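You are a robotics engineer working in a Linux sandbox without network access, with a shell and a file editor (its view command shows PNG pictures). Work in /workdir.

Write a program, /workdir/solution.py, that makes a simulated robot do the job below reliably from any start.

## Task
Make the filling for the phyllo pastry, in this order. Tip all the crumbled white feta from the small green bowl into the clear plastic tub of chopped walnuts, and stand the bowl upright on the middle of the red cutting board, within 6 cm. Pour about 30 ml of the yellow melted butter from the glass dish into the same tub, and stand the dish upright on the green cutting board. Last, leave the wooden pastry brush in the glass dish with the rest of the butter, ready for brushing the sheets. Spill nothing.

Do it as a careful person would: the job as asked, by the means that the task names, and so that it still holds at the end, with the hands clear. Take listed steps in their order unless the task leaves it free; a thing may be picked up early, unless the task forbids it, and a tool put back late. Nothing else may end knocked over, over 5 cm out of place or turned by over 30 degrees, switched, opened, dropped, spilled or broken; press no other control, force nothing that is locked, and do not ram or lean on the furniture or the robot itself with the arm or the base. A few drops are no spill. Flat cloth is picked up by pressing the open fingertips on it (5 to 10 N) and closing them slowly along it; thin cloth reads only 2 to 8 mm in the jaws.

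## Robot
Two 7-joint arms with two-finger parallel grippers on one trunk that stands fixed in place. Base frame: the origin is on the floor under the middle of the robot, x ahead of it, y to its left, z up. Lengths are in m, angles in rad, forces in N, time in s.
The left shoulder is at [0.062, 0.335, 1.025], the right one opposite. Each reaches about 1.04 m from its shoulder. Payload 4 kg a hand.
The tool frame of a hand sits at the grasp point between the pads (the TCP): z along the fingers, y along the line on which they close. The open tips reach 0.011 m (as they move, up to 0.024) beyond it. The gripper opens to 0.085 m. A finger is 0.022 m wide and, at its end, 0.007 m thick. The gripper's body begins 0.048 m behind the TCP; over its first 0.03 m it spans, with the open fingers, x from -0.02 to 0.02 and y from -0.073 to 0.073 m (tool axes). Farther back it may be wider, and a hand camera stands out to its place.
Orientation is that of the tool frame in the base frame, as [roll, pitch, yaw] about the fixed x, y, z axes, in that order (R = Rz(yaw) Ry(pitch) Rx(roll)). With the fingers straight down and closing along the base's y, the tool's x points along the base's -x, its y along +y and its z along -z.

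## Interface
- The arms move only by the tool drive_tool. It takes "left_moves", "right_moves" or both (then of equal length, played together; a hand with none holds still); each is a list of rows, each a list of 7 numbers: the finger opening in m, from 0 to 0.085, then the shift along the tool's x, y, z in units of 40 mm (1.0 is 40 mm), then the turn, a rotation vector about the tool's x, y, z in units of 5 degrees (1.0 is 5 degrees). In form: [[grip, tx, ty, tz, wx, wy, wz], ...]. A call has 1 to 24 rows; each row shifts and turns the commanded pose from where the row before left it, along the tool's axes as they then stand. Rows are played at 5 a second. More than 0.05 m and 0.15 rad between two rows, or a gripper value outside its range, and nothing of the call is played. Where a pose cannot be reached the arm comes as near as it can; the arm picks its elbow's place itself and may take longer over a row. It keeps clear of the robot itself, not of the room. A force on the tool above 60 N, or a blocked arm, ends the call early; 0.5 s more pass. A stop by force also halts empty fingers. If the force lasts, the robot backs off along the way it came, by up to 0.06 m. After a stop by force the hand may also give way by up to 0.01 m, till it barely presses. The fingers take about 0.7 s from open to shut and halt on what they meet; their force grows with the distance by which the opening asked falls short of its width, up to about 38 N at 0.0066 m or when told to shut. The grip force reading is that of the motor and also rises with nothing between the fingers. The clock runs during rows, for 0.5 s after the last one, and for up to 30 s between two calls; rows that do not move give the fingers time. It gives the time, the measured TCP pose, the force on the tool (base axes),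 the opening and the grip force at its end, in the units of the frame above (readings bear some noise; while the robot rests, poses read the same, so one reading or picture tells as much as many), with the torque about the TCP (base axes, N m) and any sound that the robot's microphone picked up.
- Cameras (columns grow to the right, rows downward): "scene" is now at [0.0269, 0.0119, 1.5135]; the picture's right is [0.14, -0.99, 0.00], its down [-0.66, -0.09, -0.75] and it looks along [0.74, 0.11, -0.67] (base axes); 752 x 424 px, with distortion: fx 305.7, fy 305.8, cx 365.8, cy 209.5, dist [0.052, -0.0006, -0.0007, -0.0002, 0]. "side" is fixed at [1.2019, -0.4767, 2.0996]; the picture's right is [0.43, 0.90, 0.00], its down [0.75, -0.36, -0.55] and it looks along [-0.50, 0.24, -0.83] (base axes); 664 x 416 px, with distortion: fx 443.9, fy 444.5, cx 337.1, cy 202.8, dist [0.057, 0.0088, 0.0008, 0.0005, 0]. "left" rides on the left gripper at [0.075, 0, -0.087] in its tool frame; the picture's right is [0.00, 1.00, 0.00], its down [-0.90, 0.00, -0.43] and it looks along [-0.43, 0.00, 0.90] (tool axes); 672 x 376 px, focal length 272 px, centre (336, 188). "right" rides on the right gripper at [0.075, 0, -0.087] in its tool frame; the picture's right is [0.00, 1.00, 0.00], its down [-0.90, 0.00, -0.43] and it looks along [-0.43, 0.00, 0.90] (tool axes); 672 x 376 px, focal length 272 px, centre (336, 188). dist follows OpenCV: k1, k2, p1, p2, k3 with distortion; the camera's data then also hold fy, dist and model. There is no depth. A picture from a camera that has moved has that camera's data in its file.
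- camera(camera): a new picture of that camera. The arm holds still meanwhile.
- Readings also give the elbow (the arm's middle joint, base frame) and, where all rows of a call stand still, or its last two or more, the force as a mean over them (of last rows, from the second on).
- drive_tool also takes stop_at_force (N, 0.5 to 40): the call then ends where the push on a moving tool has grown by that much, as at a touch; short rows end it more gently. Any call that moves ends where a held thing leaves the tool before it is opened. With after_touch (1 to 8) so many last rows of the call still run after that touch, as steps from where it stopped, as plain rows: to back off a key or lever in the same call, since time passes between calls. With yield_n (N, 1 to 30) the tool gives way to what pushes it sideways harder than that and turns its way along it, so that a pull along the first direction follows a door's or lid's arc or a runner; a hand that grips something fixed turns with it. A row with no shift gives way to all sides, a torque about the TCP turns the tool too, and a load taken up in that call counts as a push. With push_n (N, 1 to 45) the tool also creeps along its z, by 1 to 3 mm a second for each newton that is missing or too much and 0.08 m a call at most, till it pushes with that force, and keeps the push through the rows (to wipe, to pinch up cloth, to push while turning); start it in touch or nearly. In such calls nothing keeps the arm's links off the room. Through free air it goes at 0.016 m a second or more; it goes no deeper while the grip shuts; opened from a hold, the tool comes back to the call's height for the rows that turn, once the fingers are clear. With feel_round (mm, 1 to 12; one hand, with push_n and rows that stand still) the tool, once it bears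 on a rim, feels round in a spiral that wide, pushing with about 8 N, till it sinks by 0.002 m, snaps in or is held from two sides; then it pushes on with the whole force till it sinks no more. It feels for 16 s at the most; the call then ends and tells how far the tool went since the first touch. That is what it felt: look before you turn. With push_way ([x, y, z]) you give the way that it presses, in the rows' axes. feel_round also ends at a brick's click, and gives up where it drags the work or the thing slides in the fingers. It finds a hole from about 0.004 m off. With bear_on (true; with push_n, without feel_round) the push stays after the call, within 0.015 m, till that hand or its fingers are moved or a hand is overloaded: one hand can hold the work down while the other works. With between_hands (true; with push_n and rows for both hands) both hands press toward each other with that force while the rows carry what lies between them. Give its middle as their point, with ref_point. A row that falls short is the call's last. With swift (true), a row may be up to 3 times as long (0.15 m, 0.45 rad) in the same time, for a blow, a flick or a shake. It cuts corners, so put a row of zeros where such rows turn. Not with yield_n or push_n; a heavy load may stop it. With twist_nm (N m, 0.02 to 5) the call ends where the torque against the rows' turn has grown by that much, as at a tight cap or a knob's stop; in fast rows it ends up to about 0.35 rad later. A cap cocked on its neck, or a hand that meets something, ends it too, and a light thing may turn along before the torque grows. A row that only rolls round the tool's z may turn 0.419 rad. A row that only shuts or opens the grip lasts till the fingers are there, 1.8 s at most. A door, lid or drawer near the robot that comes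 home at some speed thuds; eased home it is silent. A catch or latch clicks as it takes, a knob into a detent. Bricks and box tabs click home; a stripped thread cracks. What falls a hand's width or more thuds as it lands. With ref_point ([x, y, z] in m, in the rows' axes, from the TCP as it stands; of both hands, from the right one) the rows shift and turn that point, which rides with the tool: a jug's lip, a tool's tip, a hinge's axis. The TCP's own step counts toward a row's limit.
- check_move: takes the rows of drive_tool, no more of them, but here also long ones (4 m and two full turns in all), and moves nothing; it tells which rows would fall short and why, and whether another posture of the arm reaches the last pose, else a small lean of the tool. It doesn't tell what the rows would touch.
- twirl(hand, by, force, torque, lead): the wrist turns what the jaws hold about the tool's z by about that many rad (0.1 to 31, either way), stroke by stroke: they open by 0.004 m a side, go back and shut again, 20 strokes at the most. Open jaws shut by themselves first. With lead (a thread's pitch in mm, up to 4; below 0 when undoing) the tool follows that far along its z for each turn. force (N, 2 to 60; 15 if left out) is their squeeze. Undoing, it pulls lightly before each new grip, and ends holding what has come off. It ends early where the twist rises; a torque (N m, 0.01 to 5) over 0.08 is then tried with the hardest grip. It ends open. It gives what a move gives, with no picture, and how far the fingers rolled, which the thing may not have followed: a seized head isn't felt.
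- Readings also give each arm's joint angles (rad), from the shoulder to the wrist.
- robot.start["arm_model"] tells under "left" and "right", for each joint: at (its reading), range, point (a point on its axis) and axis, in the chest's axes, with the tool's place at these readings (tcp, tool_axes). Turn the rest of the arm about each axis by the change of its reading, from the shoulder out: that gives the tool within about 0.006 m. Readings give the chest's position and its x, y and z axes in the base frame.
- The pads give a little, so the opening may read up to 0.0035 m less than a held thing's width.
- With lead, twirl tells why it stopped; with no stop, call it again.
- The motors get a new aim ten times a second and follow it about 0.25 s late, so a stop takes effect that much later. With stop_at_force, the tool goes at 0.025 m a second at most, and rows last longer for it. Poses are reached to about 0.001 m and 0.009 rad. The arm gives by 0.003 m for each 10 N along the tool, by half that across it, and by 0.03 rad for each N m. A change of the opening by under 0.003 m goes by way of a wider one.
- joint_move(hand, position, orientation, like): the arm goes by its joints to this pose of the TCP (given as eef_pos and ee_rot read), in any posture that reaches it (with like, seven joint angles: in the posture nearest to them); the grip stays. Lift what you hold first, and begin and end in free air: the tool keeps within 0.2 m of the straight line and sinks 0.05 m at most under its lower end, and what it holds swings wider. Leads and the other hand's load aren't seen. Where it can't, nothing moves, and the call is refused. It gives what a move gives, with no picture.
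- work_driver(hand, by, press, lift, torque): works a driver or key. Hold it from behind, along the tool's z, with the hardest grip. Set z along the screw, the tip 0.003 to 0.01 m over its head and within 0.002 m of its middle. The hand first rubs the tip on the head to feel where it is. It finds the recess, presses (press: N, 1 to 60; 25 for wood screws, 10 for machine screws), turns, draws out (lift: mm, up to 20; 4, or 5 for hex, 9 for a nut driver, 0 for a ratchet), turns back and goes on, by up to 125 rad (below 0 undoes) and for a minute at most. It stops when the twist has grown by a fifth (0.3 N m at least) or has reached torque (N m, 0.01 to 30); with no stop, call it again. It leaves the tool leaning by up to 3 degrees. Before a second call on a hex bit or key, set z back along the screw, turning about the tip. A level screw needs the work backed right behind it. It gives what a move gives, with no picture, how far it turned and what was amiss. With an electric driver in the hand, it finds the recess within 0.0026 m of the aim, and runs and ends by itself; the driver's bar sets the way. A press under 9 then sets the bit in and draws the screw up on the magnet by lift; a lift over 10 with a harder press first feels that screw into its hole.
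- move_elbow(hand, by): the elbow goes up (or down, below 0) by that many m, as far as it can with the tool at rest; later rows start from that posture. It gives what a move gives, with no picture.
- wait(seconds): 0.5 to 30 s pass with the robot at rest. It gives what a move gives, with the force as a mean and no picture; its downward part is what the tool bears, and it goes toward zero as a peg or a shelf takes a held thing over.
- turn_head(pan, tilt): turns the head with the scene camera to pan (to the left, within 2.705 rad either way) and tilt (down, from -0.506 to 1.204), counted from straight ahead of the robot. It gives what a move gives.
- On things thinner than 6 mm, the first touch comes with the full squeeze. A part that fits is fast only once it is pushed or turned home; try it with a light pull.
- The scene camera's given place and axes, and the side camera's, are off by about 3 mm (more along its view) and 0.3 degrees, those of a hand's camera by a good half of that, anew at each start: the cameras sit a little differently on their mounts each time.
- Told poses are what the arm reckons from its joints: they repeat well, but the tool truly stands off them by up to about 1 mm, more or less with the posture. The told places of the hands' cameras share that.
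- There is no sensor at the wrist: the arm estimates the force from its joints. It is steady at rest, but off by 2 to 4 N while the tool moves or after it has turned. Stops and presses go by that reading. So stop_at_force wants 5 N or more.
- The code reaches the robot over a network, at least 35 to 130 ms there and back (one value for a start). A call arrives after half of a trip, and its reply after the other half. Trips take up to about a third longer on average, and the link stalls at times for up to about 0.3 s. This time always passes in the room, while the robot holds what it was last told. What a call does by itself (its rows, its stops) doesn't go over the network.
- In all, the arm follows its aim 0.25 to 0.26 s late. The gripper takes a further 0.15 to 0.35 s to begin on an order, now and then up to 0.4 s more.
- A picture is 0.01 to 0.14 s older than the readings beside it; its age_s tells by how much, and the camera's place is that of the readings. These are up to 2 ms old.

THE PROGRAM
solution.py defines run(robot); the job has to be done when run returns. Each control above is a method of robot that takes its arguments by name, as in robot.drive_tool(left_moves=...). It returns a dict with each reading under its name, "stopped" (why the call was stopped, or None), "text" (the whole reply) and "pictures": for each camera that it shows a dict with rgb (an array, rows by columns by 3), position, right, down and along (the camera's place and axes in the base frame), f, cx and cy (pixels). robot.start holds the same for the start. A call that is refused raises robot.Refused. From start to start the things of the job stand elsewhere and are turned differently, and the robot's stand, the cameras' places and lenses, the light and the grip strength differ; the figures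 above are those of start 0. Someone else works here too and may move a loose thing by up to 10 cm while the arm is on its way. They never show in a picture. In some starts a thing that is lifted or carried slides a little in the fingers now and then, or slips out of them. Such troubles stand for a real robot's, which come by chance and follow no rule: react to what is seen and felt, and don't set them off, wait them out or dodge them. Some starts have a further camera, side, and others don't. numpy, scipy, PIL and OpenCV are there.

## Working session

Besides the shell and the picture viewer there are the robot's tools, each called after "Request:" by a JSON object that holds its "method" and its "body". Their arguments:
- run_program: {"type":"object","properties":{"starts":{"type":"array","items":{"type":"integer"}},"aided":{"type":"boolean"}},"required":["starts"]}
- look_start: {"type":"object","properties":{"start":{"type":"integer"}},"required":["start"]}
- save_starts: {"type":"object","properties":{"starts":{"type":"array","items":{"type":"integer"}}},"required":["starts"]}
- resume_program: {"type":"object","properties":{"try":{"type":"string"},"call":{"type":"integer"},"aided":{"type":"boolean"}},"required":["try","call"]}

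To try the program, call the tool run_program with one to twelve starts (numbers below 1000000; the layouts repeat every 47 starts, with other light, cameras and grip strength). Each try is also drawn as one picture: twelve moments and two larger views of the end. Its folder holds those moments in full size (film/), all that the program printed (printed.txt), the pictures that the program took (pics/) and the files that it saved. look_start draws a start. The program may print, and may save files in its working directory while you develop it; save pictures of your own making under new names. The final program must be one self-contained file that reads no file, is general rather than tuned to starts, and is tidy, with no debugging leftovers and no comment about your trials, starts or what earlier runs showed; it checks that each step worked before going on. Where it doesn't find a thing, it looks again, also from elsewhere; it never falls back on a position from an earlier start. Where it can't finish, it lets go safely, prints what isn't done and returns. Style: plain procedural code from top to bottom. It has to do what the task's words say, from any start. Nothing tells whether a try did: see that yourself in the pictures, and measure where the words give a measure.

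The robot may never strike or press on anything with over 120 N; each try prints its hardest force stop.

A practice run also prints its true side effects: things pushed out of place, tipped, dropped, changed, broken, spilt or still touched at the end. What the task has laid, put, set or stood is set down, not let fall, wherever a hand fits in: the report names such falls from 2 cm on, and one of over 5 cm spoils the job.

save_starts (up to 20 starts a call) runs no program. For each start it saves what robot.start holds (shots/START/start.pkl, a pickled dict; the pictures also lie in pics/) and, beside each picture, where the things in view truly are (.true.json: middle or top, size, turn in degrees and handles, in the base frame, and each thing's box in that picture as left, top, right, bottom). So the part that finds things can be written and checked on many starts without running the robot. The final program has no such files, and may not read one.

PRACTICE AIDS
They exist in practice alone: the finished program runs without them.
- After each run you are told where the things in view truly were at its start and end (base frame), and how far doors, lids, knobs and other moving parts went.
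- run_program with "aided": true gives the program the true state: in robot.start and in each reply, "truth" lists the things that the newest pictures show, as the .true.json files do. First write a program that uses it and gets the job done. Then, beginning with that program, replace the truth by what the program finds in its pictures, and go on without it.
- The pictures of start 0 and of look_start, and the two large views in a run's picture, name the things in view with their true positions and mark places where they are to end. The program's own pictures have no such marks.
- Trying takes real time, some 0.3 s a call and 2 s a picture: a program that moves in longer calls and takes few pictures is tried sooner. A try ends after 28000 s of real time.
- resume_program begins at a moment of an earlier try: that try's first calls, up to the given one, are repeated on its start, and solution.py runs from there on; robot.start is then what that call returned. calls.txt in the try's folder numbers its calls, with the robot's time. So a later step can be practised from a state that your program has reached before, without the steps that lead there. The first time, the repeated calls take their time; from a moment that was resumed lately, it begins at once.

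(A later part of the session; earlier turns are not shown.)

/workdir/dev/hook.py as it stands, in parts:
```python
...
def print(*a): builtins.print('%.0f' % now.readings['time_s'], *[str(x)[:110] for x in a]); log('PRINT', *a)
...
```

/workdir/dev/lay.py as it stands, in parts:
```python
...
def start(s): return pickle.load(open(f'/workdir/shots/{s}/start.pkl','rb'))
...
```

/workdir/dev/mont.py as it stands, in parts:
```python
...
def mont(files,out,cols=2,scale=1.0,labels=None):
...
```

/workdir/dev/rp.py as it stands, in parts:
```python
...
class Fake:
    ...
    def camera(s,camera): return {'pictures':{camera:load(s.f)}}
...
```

Request:
{"method": "run_program", "body": {"starts": [35,36,37,38,39,40,41,42,43,44,45,46]}}

```text
start 35: the program ran to its end; ended at 420 s after 326 calls; force stops 0; side effects: spilled 9 ml or g; something was spilt; picture: runs/031_start35/film.png
truly, at the start (base frame, m): pinch bowl middle [0.82, -0.298, 0.968], turned 113.0 degrees; deli tub middle [0.552, 0.104, 0.982], turned 90.0 degrees; red cutting board top [0.574, -0.189, 0.952], turned 82.0 degrees; butter dish middle [0.983, 0.084, 0.968], turned -71.0 degrees; green cutting board top [0.703, 0.465, 0.956], turned 90.0 degrees; pastry brush middle [0.619, -0.161, 0.957], turned 116.0 degrees; rear right hob knob middle [0.629, 0.233, 0.956], turned to 0.0 degrees (shut 0.0, open 240.0)
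truly, at the end (base frame, m): pinch bowl middle [0.577, -0.17, 0.98], turned -149.0 degrees; deli tub middle [0.552, 0.104, 0.982], turned 90.0 degrees; red cutting board top [0.574, -0.189, 0.952], turned 82.0 degrees; butter dish middle [0.948, 0.127, 0.97], turned -51.0 degrees; green cutting board top [0.703, 0.465, 0.956], turned 90.0 degrees; pastry brush middle [0.462, -0.153, 0.957], turned 83.0 degrees; plastic wrapper middle [0.612, 0.845, 0.951], its own corners [[0.718, 0.791, 0.945], [0.743, 0.901, 0.944], [0.502, 0.911, 0.94], [0.49, 0.776, 0.94]], 70% lying open
truly, parts that move: rear right hob knob turns from 0 (shut) to 240 (open) degrees: 0 at the start, 0 to 0 on the way, 0 at the end; cutlery drawer slides from 0 (shut) to 320 (open) mm: 0 at the start, 0 to 0 on the way, 0 at the end; rear left hob knob turns from 0 (shut) to 240 (open) degrees: 0 at the start, 0 to 0 on the way, 0 at the end; front left hob knob turns from 0 (shut) to 240 (open) degrees: 0 at the start, 0 to 0 on the way, 0 at the end; front right hob knob turns from 0 (shut) to 240 (open) degrees: 0 at the start, 0 to 0 on the way, 0 at the end; kitchen scale tare button slides from 0 (shut) to 2 (open) mm: -0 at the start, -0 to -0 on the way, -0 at the end
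Setback: the fingers missed the brush
Setback: the bowl slipped out of the fingers
Setback: the dish slipped out of the fingers
Setback: the dish is not where it was
Setback: the dish is not where it was
Setback: the dish is not where it was
Setback: the dish is not where it was
Setback: the dish is not where it was
Setback: the dish is not where it was
Setback: the dish is not where it was
Setback: the dish is not where it was
Setback: the dish is not where it was
Setback: the dish is not where it was
Setback: the dish is not where it was
Setback: the dish is not where it was
Setback: the dish is not where it was
Setback: the dish is not where it was
Setback: the dish is not where it was
Setback: the dish is not where it was
Setback: the dish is not where it was
Not done: pour the butter into the tub and stand the dish on the green board.
Not done: leave the brush in the dish.
Not done: check that the bowl still stands on the middle of the red board.

start 36: the program ran to its end; ended at 331 s after 196 calls; force stops 0; side effects: none; picture: runs/031_start36/film.png
truly, at the start (base frame, m): pinch bowl middle [0.872, -0.345, 0.968], turned -168.0 degrees; deli tub middle [0.463, 0.101, 0.982], turned -114.0 degrees; red cutting board top [0.574, -0.239, 0.952], turned 82.0 degrees; butter dish middle [0.977, -0.021, 0.968], turned -113.0 degrees; green cutting board top [0.703, 0.415, 0.956], turned 90.0 degrees; pastry brush middle [0.548, -0.184, 0.957], turned -105.0 degrees; rear right hob knob middle [0.629, 0.183, 0.956], turned to 0.0 degrees (shut 0.0, open 240.0); cutting board middle [0.703, 0.427, 0.95], turned 91.0 degrees; rear left hob knob middle [0.714, 0.184, 0.956], turned to 0.0 degrees (shut 0.0, open 240.0)
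truly, at the end (base frame, m): pinch bowl middle [0.574, -0.217, 0.98], turned 147.0 degrees; deli tub middle [0.463, 0.101, 0.982], turned -114.0 degrees; red cutting board top [0.574, -0.239, 0.952], turned 82.0 degrees; butter dish middle [0.699, 0.426, 0.984], turned -125.0 degrees; green cutting board top [0.703, 0.415, 0.956], turned 90.0 degrees; pastry brush middle [0.745, 0.469, 1.022], turned -135.0 degrees; plastic wrapper middle [0.612, 0.796, 0.951], its own corners [[0.718, 0.741, 0.945], [0.742, 0.851, 0.944], [0.502, 0.861, 0.94], [0.489, 0.726, 0.94]], 70% lying open; serving spoon middle [0.688, -0.534, 0.95], turned -17.0 degrees
truly, parts that move: rear right hob knob turns from 0 (shut) to 240 (open) degrees: 0 at the start, 0 to 0 on the way, 0 at the end; rear left hob knob turns from 0 (shut) to 240 (open) degrees: 0 at the start, 0 to 0 on the way, 0 at the end; cutlery drawer slides from 0 (shut) to 320 (open) mm: 0 at the start, 0 to 0 on the way, 0 at the end; front left hob knob turns from 0 (shut) to 240 (open) degrees: 0 at the start, 0 to 0 on the way, 0 at the end; front right hob knob turns from 0 (shut) to 240 (open) degrees: 0 at the start, 0 to 0 on the way, 0 at the end; kitchen scale tare button slides from 0 (shut) to 2 (open) mm: -0 at the start, -0 to -0 on the way, -0 at the end
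Poured 33 ml of butter.

start 37: the program ran to its end; ended at 311 s after 194 calls; force stops 0; side effects: none; picture: runs/031_start37/film.png
truly, at the start (base frame, m): pinch bowl middle [0.92, -0.184, 0.968], turned -163.0 degrees; deli tub middle [0.503, 0.081, 0.982], turned 64.0 degrees; red cutting board top [0.624, -0.289, 0.952], turned 82.0 degrees; butter dish middle [0.906, -0.023, 0.968], turned -34.0 degrees; green cutting board top [0.753, 0.365, 0.956], turned 90.0 degrees; pastry brush middle [0.57, -0.248, 0.957], turned -136.0 degrees; rear right hob knob middle [0.679, 0.133, 0.956], turned to 0.0 degrees (shut 0.0, open 240.0); cutting board middle [0.753, 0.377, 0.95], turned 91.0 degrees; cutting board middle [0.624, -0.269, 0.946], turned 82.0 degrees
truly, at the end (base frame, m): pinch bowl middle [0.615, -0.264, 0.98], turned 128.0 degrees; deli tub middle [0.503, 0.081, 0.982], turned 64.0 degrees; red cutting board top [0.624, -0.289, 0.952], turned 82.0 degrees; butter dish middle [0.744, 0.373, 0.984], turned -44.0 degrees; green cutting board top [0.753, 0.365, 0.956], turned 90.0 degrees; pastry brush middle [0.788, 0.419, 1.021], turned -134.0 degrees; plastic wrapper middle [0.662, 0.745, 0.951], its own corners [[0.768, 0.691, 0.945], [0.793, 0.801, 0.944], [0.552, 0.811, 0.94], [0.54, 0.676, 0.94]], 70% lying open
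truly, parts that move: rear right hob knob turns from 0 (shut) to 240 (open) degrees: 0 at the start, 0 to 0 on the way, 0 at the end; cutlery drawer slides from 0 (shut) to 320 (open) mm: 0 at the start, 0 to 0 on the way, 0 at the end; rear left hob knob turns from 0 (shut) to 240 (open) degrees: 0 at the start, 0 to 0 on the way, 0 at the end; front left hob knob turns from 0 (shut) to 240 (open) degrees: 0 at the start, 0 to 0 on the way, 0 at the end; front right hob knob turns from 0 (shut) to 240 (open) degrees: 0 at the start, 0 to 0 on the way, 0 at the end
Setback: the brush slipped out of the fingers
Setback: the brush slipped out of the fingers
Poured 29 ml of butter.

start 38: the program ran to its end; ended at 306 s after 192 calls; force stops 0; side effects: none; picture: runs/031_start38/film.png
truly, at the start (base frame, m): pinch bowl middle [0.951, -0.301, 0.968], turned 13.0 degrees; deli tub middle [0.471, 0.18, 0.982], turned 178.0 degrees; red cutting board top [0.574, -0.189, 0.952], turned 82.0 degrees; butter dish middle [0.878, 0.03, 0.968], turned -141.0 degrees; green cutting board top [0.703, 0.465, 0.956], turned 90.0 degrees; pastry brush middle [0.54, -0.125, 0.957], turned -147.0 degrees; rear right hob knob middle [0.629, 0.233, 0.956], turned to 0.0 degrees (shut 0.0, open 240.0)
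truly, at the end (base frame, m): pinch bowl middle [0.574, -0.169, 0.98], turned 105.0 degrees; deli tub middle [0.471, 0.18, 0.982], turned 178.0 degrees; red cutting board top [0.574, -0.189, 0.952], turned 82.0 degrees; butter dish middle [0.702, 0.475, 0.984], turned -176.0 degrees; green cutting board top [0.703, 0.465, 0.956], turned 90.0 degrees; pastry brush middle [0.746, 0.521, 1.021], turned -134.0 degrees; plastic wrapper middle [0.612, 0.845, 0.951], its own corners [[0.718, 0.791, 0.945], [0.743, 0.901, 0.944], [0.502, 0.911, 0.94], [0.49, 0.776, 0.94]], 70% lying open
truly, parts that move: rear right hob knob turns from 0 (shut) to 240 (open) degrees: 0 at the start, 0 to 0 on the way, 0 at the end; cutlery drawer slides from 0 (shut) to 320 (open) mm: 0 at the start, 0 to 0 on the way, 0 at the end; rear left hob knob turns from 0 (shut) to 240 (open) degrees: 0 at the start, 0 to 0 on the way, 0 at the end; front left hob knob turns from 0 (shut) to 240 (open) degrees: 0 at the start, 0 to 0 on the way, 0 at the end; front right hob knob turns from 0 (shut) to 240 (open) degrees: 0 at the start, 0 to 0 on the way, 0 at the end; kitchen scale tare button slides from 0 (shut) to 2 (open) mm: -0 at the start, -0 to -0 on the way, -0 at the end
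Setback: the bowl slipped out of the fingers
Poured 31 ml of butter.

start 39: the program ran to its end; ended at 309 s after 183 calls; force stops 0; side effects: none; picture: runs/031_start39/film.png
truly, at the start (base frame, m): pinch bowl middle [0.912, -0.321, 0.968], turned -111.0 degrees; deli tub middle [0.602, 0.054, 0.982], turned 90.0 degrees; red cutting board top [0.624, -0.239, 0.952], turned 82.0 degrees; butter dish middle [0.928, -0.112, 0.968], turned -57.0 degrees; green cutting board top [0.753, 0.415, 0.956], turned 90.0 degrees; pastry brush middle [0.603, -0.247, 0.957], turned 64.0 degrees; rear right hob knob middle [0.679, 0.183, 0.956], turned to 0.0 degrees (shut 0.0, open 240.0); cutting board middle [0.753, 0.427, 0.95], turned 91.0 degrees; cutting board middle [0.624, -0.219, 0.946], turned 82.0 degrees
truly, at the end (base frame, m): pinch bowl middle [0.62, -0.224, 0.98], turned -18.0 degrees; deli tub middle [0.602, 0.054, 0.982], turned 90.0 degrees; red cutting board top [0.624, -0.239, 0.952], turned 82.0 degrees; butter dish middle [0.746, 0.42, 0.984], turned -42.0 degrees; green cutting board top [0.753, 0.415, 0.956], turned 90.0 degrees; pastry brush middle [0.791, 0.376, 1.021], turned 135.0 degrees; plastic wrapper middle [0.662, 0.795, 0.951], its own corners [[0.768, 0.741, 0.945], [0.793, 0.851, 0.944], [0.552, 0.861, 0.94], [0.54, 0.726, 0.94]], 70% lying open
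truly, parts that move: rear right hob knob turns from 0 (shut) to 240 (open) degrees: 0 at the start, 0 to 0 on the way, 0 at the end; cutlery drawer slides from 0 (shut) to 320 (open) mm: 0 at the start, 0 to 0 on the way, 0 at the end; rear left hob knob turns from 0 (shut) to 240 (open) degrees: 0 at the start, 0 to 0 on the way, 0 at the end; front left hob knob turns from 0 (shut) to 240 (open) degrees: 0 at the start, 0 to 0 on the way, 0 at the end; kitchen scale tare button slides from 0 (shut) to 2 (open) mm: -0 at the start, -0 to -0 on the way, -0 at the end; front right hob knob turns from 0 (shut) to 240 (open) degrees: 0 at the start, 0 to 0 on the way, 0 at the end
Poured 30 ml of butter.

start 40: the program ran to its end; ended at 296 s after 178 calls; force stops 0; side effects: none; picture: runs/031_start40/film.png
truly, at the start (base frame, m): pinch bowl middle [0.984, -0.233, 0.968], turned -70.0 degrees; deli tub middle [0.45, 0.18, 0.982], turned -110.0 degrees; red cutting board top [0.574, -0.189, 0.952], turned 82.0 degrees; butter dish middle [0.896, -0.037, 0.968], turned 64.0 degrees; green cutting board top [0.703, 0.465, 0.956], turned 90.0 degrees; pastry brush middle [0.596, -0.135, 0.957], turned 133.0 degrees; cutting board middle [0.574, -0.169, 0.946], turned 82.0 degrees; rear right hob knob middle [0.629, 0.233, 0.956], turned to 0.0 degrees (shut 0.0, open 240.0)
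truly, at the end (base frame, m): pinch bowl middle [0.571, -0.172, 0.98], turned -89.0 degrees; deli tub middle [0.45, 0.18, 0.982], turned -110.0 degrees; red cutting board top [0.574, -0.189, 0.952], turned 82.0 degrees; butter dish middle [0.702, 0.474, 0.984], turned 139.0 degrees; green cutting board top [0.703, 0.465, 0.956], turned 90.0 degrees; pastry brush middle [0.746, 0.52, 1.021], turned -135.0 degrees; plastic wrapper middle [0.612, 0.845, 0.951], its own corners [[0.718, 0.791, 0.945], [0.743, 0.901, 0.944], [0.502, 0.911, 0.94], [0.49, 0.776, 0.94]], 70% lying open
truly, parts that move: rear right hob knob turns from 0 (shut) to 240 (open) degrees: 0 at the start, 0 to 0 on the way, 0 at the end; cutlery drawer slides from 0 (shut) to 320 (open) mm: 0 at the start, 0 to 0 on the way, 0 at the end; rear left hob knob turns from 0 (shut) to 240 (open) degrees: 0 at the start, 0 to 0 on the way, 0 at the end; front left hob knob turns from 0 (shut) to 240 (open) degrees: 0 at the start, 0 to 0 on the way, 0 at the end; front right hob knob turns from 0 (shut) to 240 (open) degrees: 0 at the start, 0 to 0 on the way, 0 at the end
Poured 32 ml of butter.

start 41: the program ran to its end; ended at 302 s after 172 calls; force stops 0; side effects: none; picture: runs/031_start41/film.png
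truly, at the start (base frame, m): pinch bowl middle [0.884, -0.366, 0.968], turned 109.0 degrees; deli tub middle [0.552, 0.004, 0.982], turned 90.0 degrees; red cutting board top [0.574, -0.289, 0.952], turned 82.0 degrees; butter dish middle [0.84, -0.198, 0.968], turned 178.0 degrees; green cutting board top [0.703, 0.365, 0.956], turned 90.0 degrees; pastry brush middle [0.624, -0.35, 0.957], turned 70.0 degrees; rear right hob knob middle [0.629, 0.133, 0.956], turned to 0.0 degrees (shut 0.0, open 240.0); cutting board middle [0.703, 0.377, 0.95], turned 91.0 degrees; rear left hob knob middle [0.714, 0.134, 0.956], turned to 0.0 degrees (shut 0.0, open 240.0); cutting board middle [0.574, -0.269, 0.946], turned 82.0 degrees
truly, at the end (base frame, m): pinch bowl middle [0.567, -0.272, 0.98], turned -141.0 degrees; deli tub middle [0.552, 0.004, 0.982], turned 90.0 degrees; red cutting board top [0.574, -0.289, 0.952], turned 82.0 degrees; butter dish middle [0.695, 0.368, 0.984], turned 165.0 degrees; green cutting board top [0.703, 0.365, 0.956], turned 90.0 degrees; pastry brush middle [0.75, 0.337, 1.021], turned 149.0 degrees; plastic wrapper middle [0.612, 0.746, 0.951], its own corners [[0.718, 0.691, 0.945], [0.742, 0.801, 0.944], [0.502, 0.811, 0.94], [0.489, 0.676, 0.94]], 70% lying open; serving spoon middle [0.688, -0.584, 0.95], turned -17.0 degrees
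truly, parts that move: rear right hob knob turns from 0 (shut) to 240 (open) degrees: 0 at the start, 0 to 0 on the way, 0 at the end; rear left hob knob turns from 0 (shut) to 240 (open) degrees: 0 at the start, 0 to 0 on the way, 0 at the end; cutlery drawer slides from 0 (shut) to 320 (open) mm: 0 at the start, 0 to 0 on the way, 0 at the end; front left hob knob turns from 0 (shut) to 240 (open) degrees: 0 at the start, 0 to 0 on the way, 0 at the end; front right hob knob turns from 0 (shut) to 240 (open) degrees: 0 at the start, 0 to 0 on the way, 0 at the end; kitchen scale tare button slides from 0 (shut) to 2 (open) mm: -0 at the start, -0 to -0 on the way, -0 at the end
Setback: the brush is not where it was
Poured 27 ml of butter.

start 42: the program ran to its end; ended at 321 s after 188 calls; force stops 0; side effects: none; picture: runs/031_start42/film.png
truly, at the start (base frame, m): pinch bowl middle [0.869, -0.36, 0.968], turned -54.0 degrees; deli tub middle [0.602, 0.004, 0.982], turned 90.0 degrees; red cutting board top [0.624, -0.289, 0.952], turned 82.0 degrees; butter dish middle [0.956, -0.085, 0.968], turned -91.0 degrees; green cutting board top [0.753, 0.365, 0.956], turned 90.0 degrees; pastry brush middle [0.61, -0.228, 0.957], turned 67.0 degrees; rear right hob knob middle [0.679, 0.133, 0.956], turned to 0.0 degrees (shut 0.0, open 240.0); cutting board middle [0.753, 0.377, 0.95], turned 91.0 degrees
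truly, at the end (base frame, m): pinch bowl middle [0.625, -0.27, 0.98], turned 45.0 degrees; deli tub middle [0.602, 0.004, 0.982], turned 90.0 degrees; red cutting board top [0.624, -0.289, 0.952], turned 82.0 degrees; butter dish middle [0.687, 0.315, 0.984], turned -70.0 degrees; green cutting board top [0.753, 0.365, 0.956], turned 90.0 degrees; pastry brush middle [0.731, 0.27, 1.021], turned 135.0 degrees; plastic wrapper middle [0.662, 0.746, 0.951], its own corners [[0.768, 0.691, 0.945], [0.792, 0.801, 0.944], [0.552, 0.811, 0.94], [0.539, 0.676, 0.94]], 70% lying open
truly, parts that move: rear right hob knob turns from 0 (shut) to 240 (open) degrees: 0 at the start, 0 to 0 on the way, 0 at the end; cutlery drawer slides from 0 (shut) to 320 (open) mm: 0 at the start, 0 to 0 on the way, 0 at the end; rear left hob knob turns from 0 (shut) to 240 (open) degrees: 0 at the start, 0 to 0 on the way, 0 at the end; front left hob knob turns from 0 (shut) to 240 (open) degrees: 0 at the start, 0 to 0 on the way, 0 at the end; front right hob knob turns from 0 (shut) to 240 (open) degrees: 0 at the start, 0 to 0 on the way, 0 at the end
Poured 29 ml of butter.

start 43: the program ran to its end; ended at 303 s after 183 calls; force stops 0; side effects: none; picture: runs/031_start43/film.png
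truly, at the start (base frame, m): pinch bowl middle [0.979, -0.243, 0.968], turned 64.0 degrees; deli tub middle [0.467, 0.134, 0.982], turned 173.0 degrees; red cutting board top [0.574, -0.189, 0.952], turned 82.0 degrees; butter dish middle [0.834, -0.016, 0.968], turned -105.0 degrees; green cutting board top [0.703, 0.465, 0.956], turned 90.0 degrees; pastry brush middle [0.499, -0.192, 0.957], turned -84.0 degrees; cutting board middle [0.574, -0.169, 0.946], turned 82.0 degrees; rear right hob knob middle [0.629, 0.233, 0.956], turned to 0.0 degrees (shut 0.0, open 240.0)
truly, at the end (base frame, m): pinch bowl middle [0.579, -0.167, 0.98], turned 41.0 degrees; deli tub middle [0.467, 0.134, 0.982], turned 173.0 degrees; red cutting board top [0.574, -0.189, 0.952], turned 82.0 degrees; butter dish middle [0.707, 0.478, 0.984], turned -142.0 degrees; green cutting board top [0.703, 0.465, 0.956], turned 90.0 degrees; pastry brush middle [0.752, 0.523, 1.021], turned -135.0 degrees; plastic wrapper middle [0.612, 0.846, 0.951], its own corners [[0.718, 0.791, 0.945], [0.742, 0.901, 0.944], [0.502, 0.911, 0.94], [0.489, 0.776, 0.94]], 70% lying open
truly, parts that move: rear right hob knob turns from 0 (shut) to 240 (open) degrees: 0 at the start, 0 to 0 on the way, 0 at the end; cutlery drawer slides from 0 (shut) to 320 (open) mm: 0 at the start, 0 to 0 on the way, 0 at the end; rear left hob knob turns from 0 (shut) to 240 (open) degrees: 0 at the start, 0 to 0 on the way, 0 at the end; front left hob knob turns from 0 (shut) to 240 (open) degrees: 0 at the start, 0 to 0 on the way, 0 at the end; front right hob knob turns from 0 (shut) to 240 (open) degrees: 0 at the start, 0 to 0 on the way, 0 at the end; kitchen scale tare button slides from 0 (shut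) to 2 (open) mm: -0 at the start, -0 to -0 on the way, -0 at the end
Poured 32 ml of butter.

start 44: the program ran to its end; ended at 298 s after 178 calls; force stops 0; side effects: none; picture: runs/031_start44/film.png
truly, at the start (base frame, m): pinch bowl middle [0.951, -0.361, 0.968], turned 102.0 degrees; deli tub middle [0.502, 0.054, 0.982], turned 90.0 degrees; red cutting board top [0.524, -0.239, 0.952], turned 82.0 degrees; butter dish middle [0.791, -0.152, 0.968], turned -79.0 degrees; green cutting board top [0.653, 0.415, 0.956], turned 90.0 degrees; pastry brush middle [0.534, -0.242, 0.957], turned 63.0 degrees; rear right hob knob middle [0.579, 0.183, 0.956], turned to 0.0 degrees (shut 0.0, open 240.0); rear left hob knob middle [0.664, 0.184, 0.956], turned to 0.0 degrees (shut 0.0, open 240.0)
truly, at the end (base frame, m): pinch bowl middle [0.525, -0.218, 0.98], turned 63.0 degrees; deli tub middle [0.502, 0.054, 0.982], turned 90.0 degrees; red cutting board top [0.524, -0.239, 0.952], turned 82.0 degrees; butter dish middle [0.652, 0.43, 0.984], turned -100.0 degrees; green cutting board top [0.653, 0.415, 0.956], turned 90.0 degrees; pastry brush middle [0.698, 0.474, 1.021], turned -134.0 degrees; plastic wrapper middle [0.562, 0.796, 0.951], its own corners [[0.668, 0.741, 0.945], [0.692, 0.851, 0.944], [0.452, 0.861, 0.94], [0.439, 0.726, 0.94]], 70% lying open; serving spoon middle [0.638, -0.534, 0.95], turned -17.0 degrees
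truly, parts that move: rear right hob knob turns from 0 (shut) to 240 (open) degrees: 0 at the start, 0 to 0 on the way, 0 at the end; rear left hob knob turns from 0 (shut) to 240 (open) degrees: 0 at the start, 0 to 0 on the way, 0 at the end; cutlery drawer slides from 0 (shut) to 320 (open) mm: 0 at the start, 0 to 0 on the way, 0 at the end; front left hob knob turns from 0 (shut) to 240 (open) degrees: 0 at the start, 0 to 0 on the way, 0 at the end; front right hob knob turns from 0 (shut) to 240 (open) degrees: 0 at the start, 0 to 0 on the way, 0 at the end; kitchen scale tare button slides from 0 (shut) to 2 (open) mm: -0 at the start, -0 to -0 on the way, -0 at the end
Poured 30 ml of butter.

start 45: the program ran to its end; ended at 322 s after 196 calls; force stops 0; side effects: none; picture: runs/031_start45/film.png
truly, at the start (base frame, m): pinch bowl middle [0.902, -0.198, 0.968], turned 3.0 degrees; deli tub middle [0.602, 0.104, 0.982], turned 90.0 degrees; red cutting board top [0.624, -0.189, 0.952], turned 82.0 degrees; butter dish middle [0.89, 0.052, 0.968], turned -1.0 degrees; green cutting board top [0.753, 0.465, 0.956], turned 90.0 degrees; pastry brush middle [0.644, -0.113, 0.957], turned -71.0 degrees
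truly, at the end (base frame, m): pinch bowl middle [0.622, -0.167, 0.98], turned 100.0 degrees; deli tub middle [0.602, 0.104, 0.982], turned 90.0 degrees; red cutting board top [0.624, -0.189, 0.952], turned 82.0 degrees; butter dish middle [0.757, 0.473, 0.984], turned -35.0 degrees; green cutting board top [0.753, 0.465, 0.956], turned 90.0 degrees; pastry brush middle [0.801, 0.518, 1.021], turned -135.0 degrees
truly, parts that move: rear right hob knob turns from 0 (shut) to 240 (open) degrees: 0 at the start, 0 to 0 on the way, 0 at the end; rear left hob knob turns from 0 (shut) to 240 (open) degrees: 0 at the start, 0 to 0 on the way, 0 at the end; front left hob knob turns from 0 (shut) to 240 (open) degrees: 0 at the start, 0 to 0 on the way, 0 at the end; cutlery drawer slides from 0 (shut) to 320 (open) mm: 0 at the start, 0 to 0 on the way, 0 at the end; front right hob knob turns from 0 (shut) to 240 (open) degrees: 0 at the start, 0 to 0 on the way, 0 at the end
Setback: the brush slipped out of the fingers
Poured 28 ml of butter.

start 46: the program ran to its end; ended at 284 s after 174 calls; force stops 0; side effects: none; picture: runs/031_start46/film.png
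truly, at the start (base frame, m): pinch bowl middle [0.89, -0.254, 0.968], turned 137.0 degrees; deli tub middle [0.493, 0.134, 0.982], turned -120.0 degrees; red cutting board top [0.624, -0.239, 0.952], turned 82.0 degrees; butter dish middle [0.924, -0.06, 0.968], turned -129.0 degrees; green cutting board top [0.753, 0.415, 0.956], turned 90.0 degrees; pastry brush middle [0.675, -0.207, 0.957], turned -116.0 degrees; rear right hob knob middle [0.679, 0.183, 0.956], turned to 0.0 degrees (shut 0.0, open 240.0); cutting board middle [0.753, 0.427, 0.95], turned 91.0 degrees
truly, at the end (base frame, m): pinch bowl middle [0.615, -0.225, 0.98], turned -125.0 degrees; deli tub middle [0.493, 0.134, 0.982], turned -120.0 degrees; red cutting board top [0.624, -0.239, 0.952], turned 82.0 degrees; butter dish middle [0.74, 0.414, 0.984], turned -62.0 degrees; green cutting board top [0.753, 0.415, 0.956], turned 90.0 degrees; pastry brush middle [0.784, 0.459, 1.021], turned -135.0 degrees; plastic wrapper middle [0.662, 0.795, 0.951], its own corners [[0.768, 0.741, 0.945], [0.793, 0.851, 0.944], [0.552, 0.861, 0.94], [0.54, 0.726, 0.94]], 70% lying open
truly, parts that move: rear right hob knob turns from 0 (shut) to 240 (open) degrees: 0 at the start, 0 to 0 on the way, 0 at the end; cutlery drawer slides from 0 (shut) to 320 (open) mm: 0 at the start, 0 to 0 on the way, 0 at the end; rear left hob knob turns from 0 (shut) to 240 (open) degrees: 0 at the start, 0 to 0 on the way, 0 at the end; front left hob knob turns from 0 (shut) to 240 (open) degrees: 0 at the start, 0 to 0 on the way, 0 at the end; front right hob knob turns from 0 (shut) to 240 (open) degrees: 0 at the start, 0 to 0 on the way, 0 at the end
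Poured 30 ml of butter.
```

```bash
cd /workdir/dev; export OMP_NUM_THREADS=1; cp ../solution.py solution_031.py; timeout 560 python3 ver.py '031*' | cut -c1-90
```

```text
031_start35 standing dish ml before [112, 125, 108, 112, 112, 104, 111, 101, 112, 104, 112
031_start36 standing dish ml before [104, 120] after [85, 80, 110] | Poured 33 ml of butte
031_start37 standing dish ml before [111, 118] after [87, 84] | Setback: the brush slipped
031_start38 standing dish ml before [117, 111, 111, 118] after [85, 84, 111] | Setback: th
031_start39 standing dish ml before [113, 109] after [86, 84, 113] | Poured 30 ml of butte
031_start40 standing dish ml before [114, 107, 116] after [87, 83, 111] | Poured 32 ml of 
031_start41 standing dish ml before [112, 113] after [91] | Setback: the brush is not wher
031_start42 standing dish ml before [115, 103, 102] after [83, 83, 120] | Poured 29 ml of 
031_start43 standing dish ml before [112, 113, 117] after [83, 83] | Poured 32 ml of butte
031_start44 standing dish ml before [111, 116, 119] after [87, 85, 109] | Poured 30 ml of 
031_start45 standing dish ml before [115, 112, 121] after [89, 86, 114] | Setback: the bru
031_start46 standing dish ml before [114, 117] after [86, 82] | Poured 30 ml of butter. / 
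```

View /workdir/dev/m1.png

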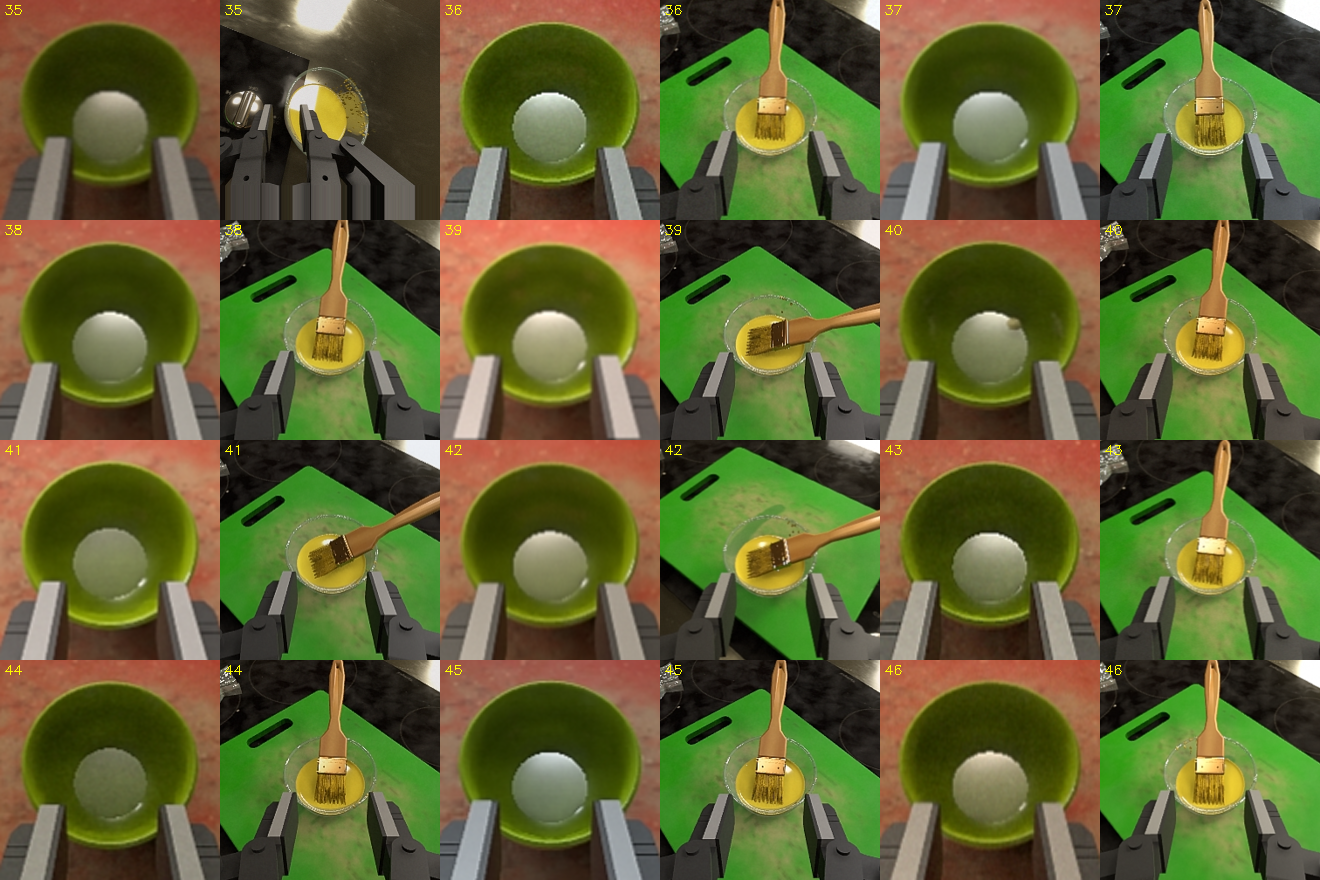

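View /workdir/runs/031_start35/film.png

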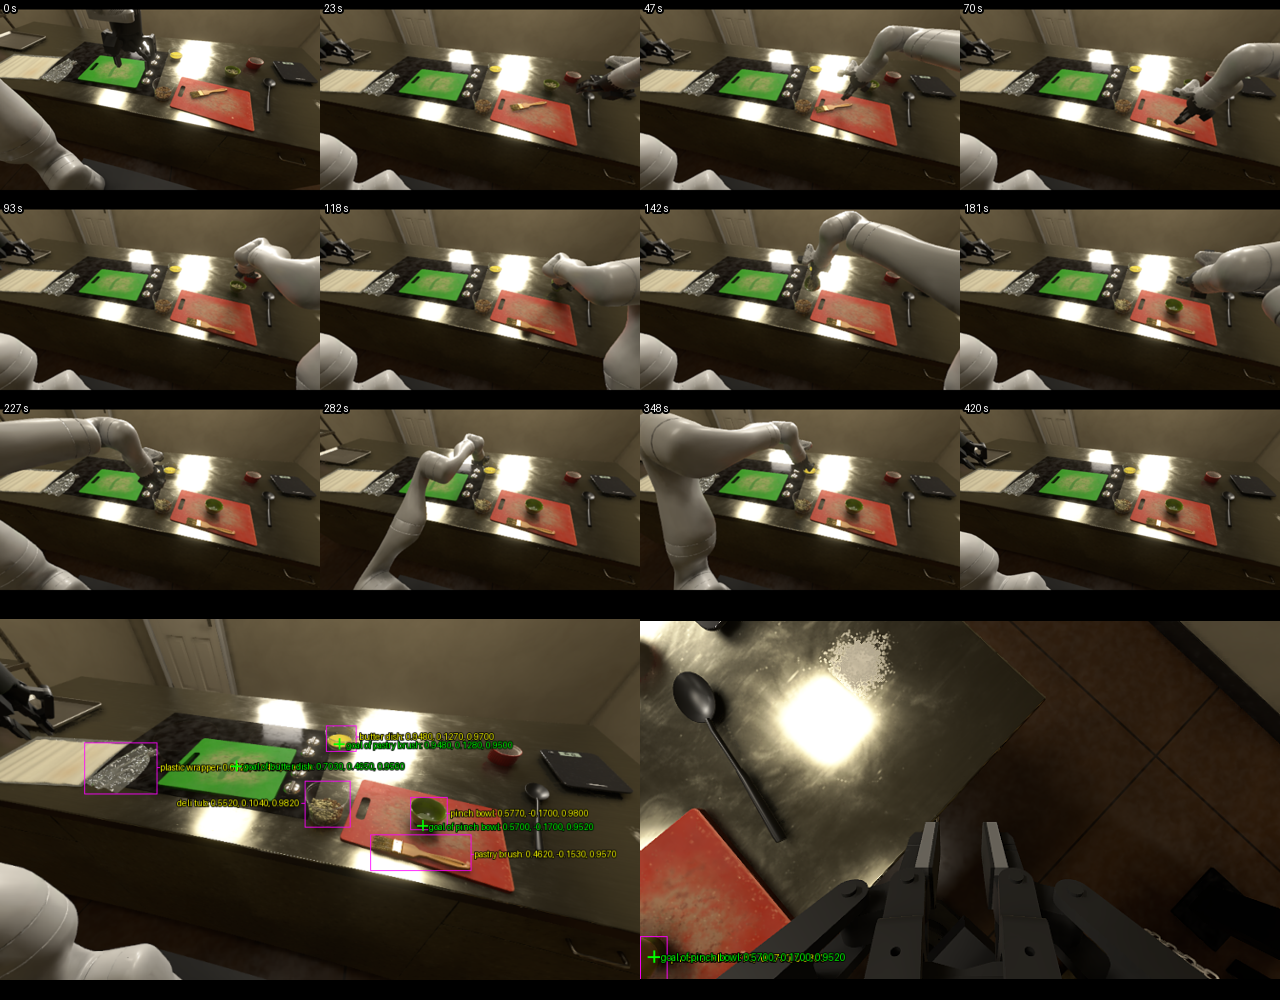

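```bash
cd /workdir/dev; export OMP_NUM_THREADS=1; ls ../runs/031_start35/pics/*.png | xargs -n1 basename | tr '\n' ' '; echo; sed -n 120,160p ../runs/031_start35/calls.txt | tr '\n' ';'; echo; ls ../runs/031_start40/pics/*.png | xargs -n1 basename | tr '\n' ' '; cat mont.py
```

```text
000_left.png 000_right.png 000_scene.png 000_side.png 006_scene.png 012_right.png 018_right.png 027_right.png 032_right.png 051_right.png 055_right.png 059_right.png 064_right.png 069_right.png 077_right.png 080_right.png 085_right.png 091_right.png 096_right.png 106_right.png 109_right.png 124_right.png 130_right.png 133_right.png 136_right.png 145_left.png 148_left.png 151_left.png 155_left.png 160_left.png 167_left.png 171_left.png 174_left.png 179_left.png 183_left.png 186_left.png 190_left.png 195_left.png 198_left.png 202_left.png 207_left.png 210_left.png 214_left.png 219_left.png 222_left.png 226_left.png 230_left.png 234_left.png 238_left.png 242_left.png 245_left.png 250_left.png 254_left.png 257_left.png 261_left.png 266_left.png 269_left.png 273_left.png 277_left.png 280_left.png 285_left.png 289_left.png 292_left.png 296_left.png 301_left.png 305_left.png 309_left.png 313_left.png 316_left.png 321_left.png 325_left.png 328_left.png 332_left.png 336_left.png 340_left.png 344_left.png 348_left.png 351_left.png 355_left.png 360_left.png 363_left.png 
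120 193.8 s drive_tool;121 193.8 s camera;122 194.1 s check_move;123 196.4 s drive_tool;124 196.5 s camera;125 198.2 s move_elbow;126 198.3 s check_move;127 200.4 s drive_tool;128 200.5 s camera;129 202.8 s drive_tool;130 203.9 s drive_tool;131 205.9 s drive_tool;132 205.9 s camera;133 209.6 s drive_tool;134 210.9 s drive_tool;135 211.0 s check_move;136 213.1 s drive_tool;137 215.3 s drive_tool;138 215.3 s camera;139 215.6 s check_move;140 217.8 s drive_tool;141 220.2 s drive_tool;142 220.2 s camera;143 220.7 s check_move;144 222.8 s drive_tool;145 222.9 s camera;146 223.1 s check_move;147 225.2 s drive_tool;148 227.5 s drive_tool;149 227.5 s camera;150 227.8 s check_move;151 229.9 s drive_tool;152 232.0 s drive_tool;153 232.0 s camera;154 232.4 s check_move;155 234.7 s drive_tool;156 234.9 s camera;157 235.2 s check_move;158 237.3 s drive_tool;159 239.4 s drive_tool;160 239.5 s camera;
000_left.png 000_right.png 000_scene.png 000_side.png 006_scene.png 012_right.png 017_right.png 033_right.png 037_right.png 042_right.png 045_right.png 050_right.png 055_right.png 062_right.png 067_right.png 087_right.png 093_right.png 096_right.png 100_right.png 111_left.png 115_left.png 120_left.png 124_left.png 131_left.png 136_left.png 138_left.png 146_left.png 148_left.png 155_left.png 157_left.png 166_left.png 168_left.png 172_left.png 178_left.png 182_left.png 185_left.png 194_left.png 206_left.png 212_scene.png import sys,cv2,numpy as np
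def mont(files,out,cols=2,scale=1.0,labels=None):
    ims=[cv2.imread(f) if isinstance(f,str) else f for f in files]
    h=max(i.shape[0] for i in ims);w=max(i.shape[1] for i in ims)
    rows=(len(ims)+cols-1)//cols
    M=np.zeros((rows*h,cols*w,3),np.uint8)
    for k,i in enumerate(ims):
        r,c=divmod(k,cols)
        M[r*h:r*h+i.shape[0],c*w:c*w+i.shape[1]]=i
        l=labels[k] if labels else (files[k][-32:] if isinstance(files[k],str) else '')
        cv2.putText(M,l,(c*w+4,r*h+14),0,0.45,(0,255,255),1)
    if scale!=1: M=cv2.resize(M,None,fx=scale,fy=scale,interpolation=cv2.INTER_AREA if scale<1 else cv2.INTER_CUBIC)
    cv2.imwrite(out,M)
if __name__=='__main__':
    mont(sys.argv[4:],sys.argv[1],int(sys.argv[2]),float(sys.argv[3]))
```

```bash
cd /workdir/dev; P=../runs/031_start35/pics; python3 mont.py m1.png 2 1 $P/155_left.png $P/160_left.png $P/171_left.png $P/174_left.png; python3 - <<'E'
import cv2
from mont import mont
P='../runs/031_start40/pics/'
ims=[cv2.imread(P+n+'_right.png') for n in ('087','093','096','100')]
ims=[i[:, 136:536] if k>1 else i[:, 136:536] for k,i in enumerate(ims)]
mont([cv2.imread(P+n+'_right.png') for n in ('087','093')]+[cv2.resize(cv2.imread(P+n+'_right.png')[125:250,224:448],None,fx=3,fy=3,interpolation=cv2.INTER_CUBIC) for n in ('096','100')],'m2.png',2,1,['087','093','096','100'])
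E
```

```text
(no output)
```

View /workdir/dev/m1.png

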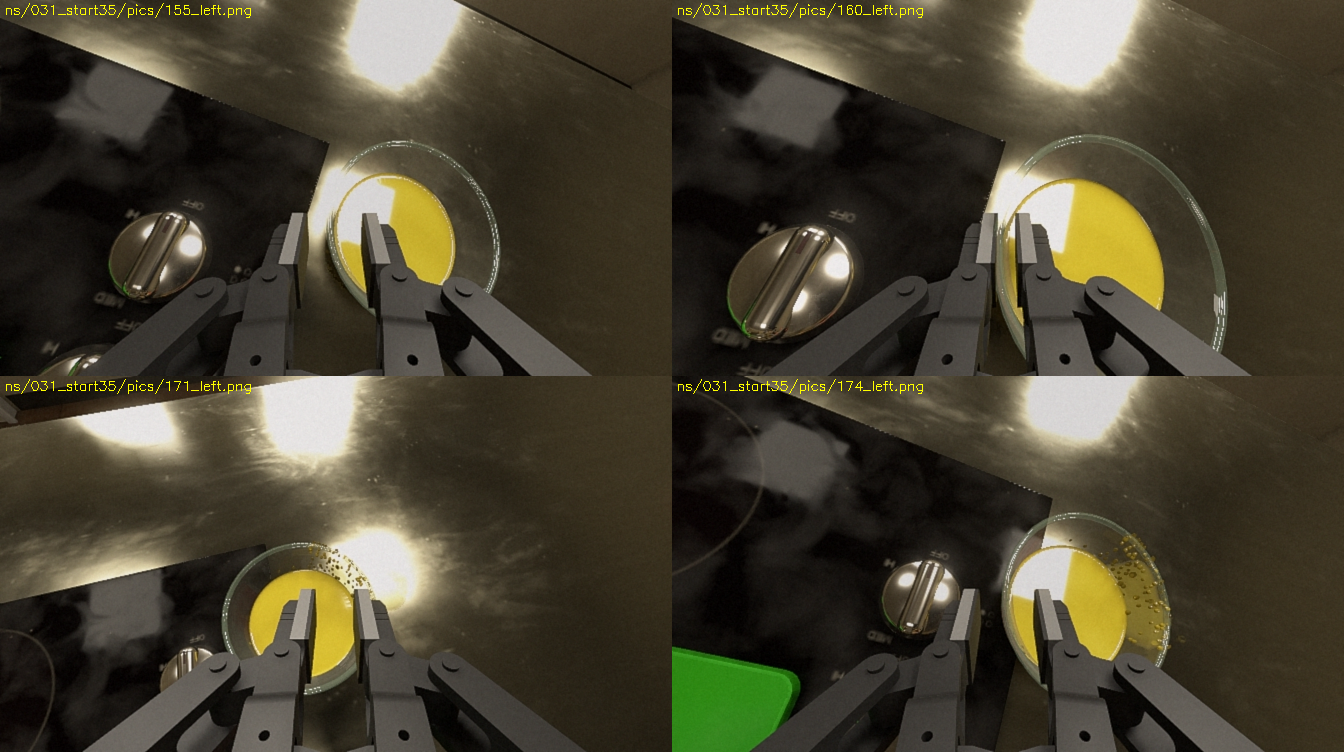

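View /workdir/dev/m2.png

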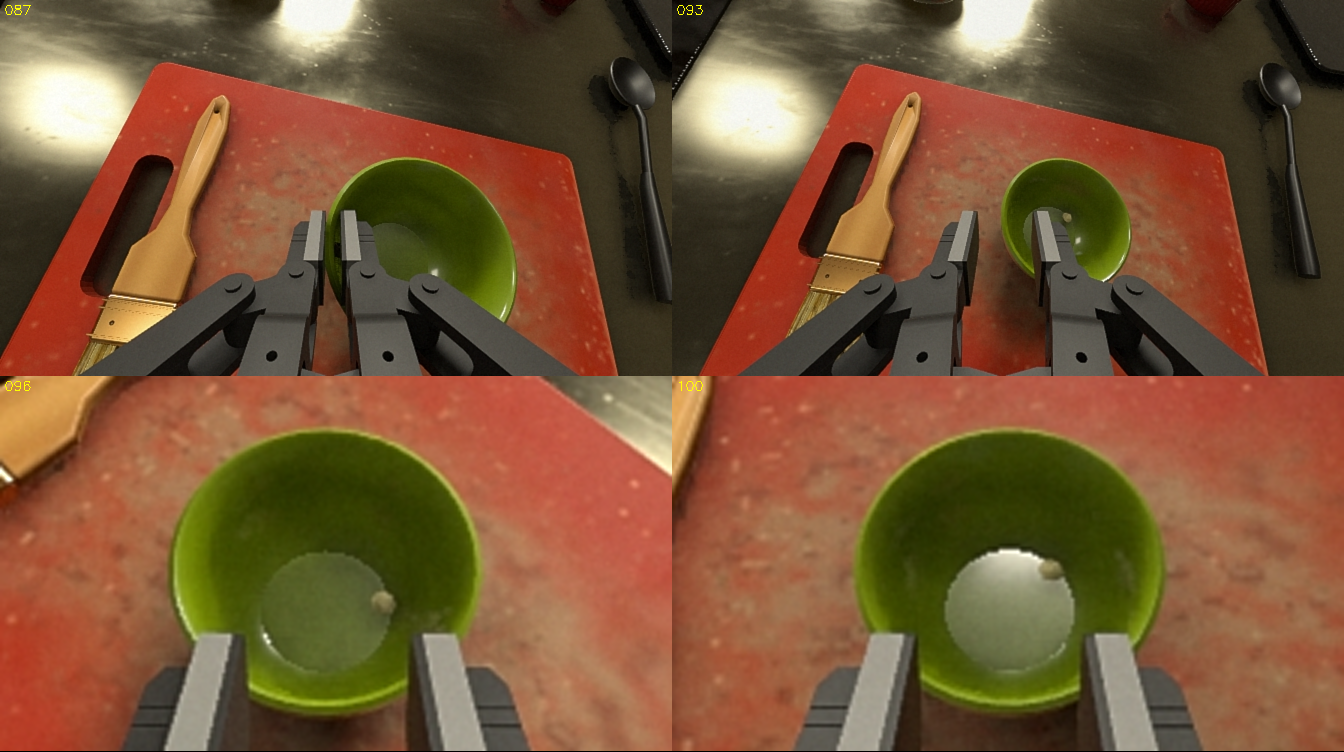

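```bash
cd /workdir; cat > solution.py <<'E'
def run(robot):
    print(robot.start["text"][:900])
    r = robot.camera(camera="left")
    print([t for t in r.get("truth", []) if "dish" in t["name"]])
E
cat runs/031_start35/pics/160_left.json | tr -d ' \n'
```

```text
{"position":[0.9352,0.1689,1.1183],"right":[0.249,-0.9358,0.2495],"down":[-0.8809,-0.3259,-0.3431],"along":[0.4024,-0.1344,-0.9055],"f":271.7,"cx":336.0,"cy":188.0,"age_s":0.042}
```

Request:
{"method": "resume_program", "body": {"try": "031_start35", "call": 133, "aided": true}}

```text
start 35: the program ran to its end; ended at 210 s after 1 calls; force stops 0; side effects: spilled 9 ml or g; something was spilt; picture: runs/032_start35/film.png
truly, at the start (base frame, m): pinch bowl middle [0.82, -0.298, 0.968], turned 113.0 degrees; deli tub middle [0.552, 0.104, 0.982], turned 90.0 degrees; red cutting board top [0.574, -0.189, 0.952], turned 82.0 degrees; butter dish middle [0.983, 0.084, 0.968], turned -71.0 degrees; green cutting board top [0.703, 0.465, 0.956], turned 90.0 degrees; pastry brush middle [0.619, -0.161, 0.957], turned 116.0 degrees; rear right hob knob middle [0.629, 0.233, 0.956], turned to 0.0 degrees (shut 0.0, open 240.0)
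truly, at the end (base frame, m): pinch bowl middle [0.577, -0.17, 0.98], turned -149.0 degrees; deli tub middle [0.552, 0.104, 0.982], turned 90.0 degrees; red cutting board top [0.574, -0.189, 0.952], turned 82.0 degrees; butter dish middle [0.948, 0.127, 0.97], turned -51.0 degrees; green cutting board top [0.703, 0.465, 0.956], turned 90.0 degrees; pastry brush middle [0.462, -0.153, 0.957], turned 83.0 degrees; front right hob knob middle [0.924, 0.232, 0.956], turned to 0.0 degrees (shut 0.0, open 240.0); front left hob knob middle [0.845, 0.233, 0.956], turned to 0.0 degrees (shut 0.0, open 240.0); rear left hob knob middle [0.714, 0.234, 0.956], turned to 0.0 degrees (shut 0.0, open 240.0); rear right hob knob middle [0.629, 0.233, 0.956], turned to 0.0 degrees (shut 0.0, open 240.0); cutting board middle [0.703, 0.477, 0.95], turned 91.0 degrees
truly, parts that move: rear right hob knob turns from 0 (shut) to 240 (open) degrees: 0 at the start, 0 to 0 on the way, 0 at the end; cutlery drawer slides from 0 (shut) to 320 (open) mm: 0 at the start, 0 to 0 on the way, 0 at the end; rear left hob knob turns from 0 (shut) to 240 (open) degrees: 0 at the start, 0 to 0 on the way, 0 at the end; front left hob knob turns from 0 (shut) to 240 (open) degrees: 0 at the start, 0 to 0 on the way, 0 at the end; front right hob knob turns from 0 (shut) to 240 (open) degrees: 0 at the start, 0 to 0 on the way, 0 at the end
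time_s: 209.6
left_eef_pos: [0.9184, 0.1541, 1.085]
left_ee_rot: [2.772, -0.772, 0.524]
left_contact_force: [-0.5, -1.2, 4.8]
left_ft_torque: [0.38, 0.45, -0.03]
left_gripper_width: 0.0
left_finger_force: 20.4
left_joint angles: [0.298, 0.939, 0.084, 0.572, 0.206, 0.831, -0.726]
left_elbow: [0.386, 0.2352, 1.2732]
right_eef_pos: [0.3599, -0.6597, 1.2499]
right_ee_rot: [3.141, -0.44, -0.829]
right_contact_force: [0.3, 0.3, -2.6]
right_ft_torque: [-0.29, -0.02, -0.03]
right_gripper_width: 0.022
right_finger_force: 0.0
right_joint angles: [-1.138, 0.037, -0.318, 1.264, 0.014, 1.403, -0.005]
right_elbow: [0.0611, -0.3452, 1.445]
left joints allow a turn about the tool's z of: [4.014, -2.443]
chest position: [0.0001, -0.0001, 1.0248]
chest axes: [[1.0, 0.0, 0.0], [0.0, 1.0, 0.0], [0.0, 0.0, 1.0]]
head pan, tilt: [0.243, 0.75]
stopped in row 13 (left hand): the held thing left the tool; the co
[{'name': 'butter dish', 'centre': [0.948, 0.127, 0.97], 'size': [0.125, 0.122, 0.056], 'yaw': -51.0, 'tilt': 4, 'foot_top_z': [0.937, 1.004]}]
```

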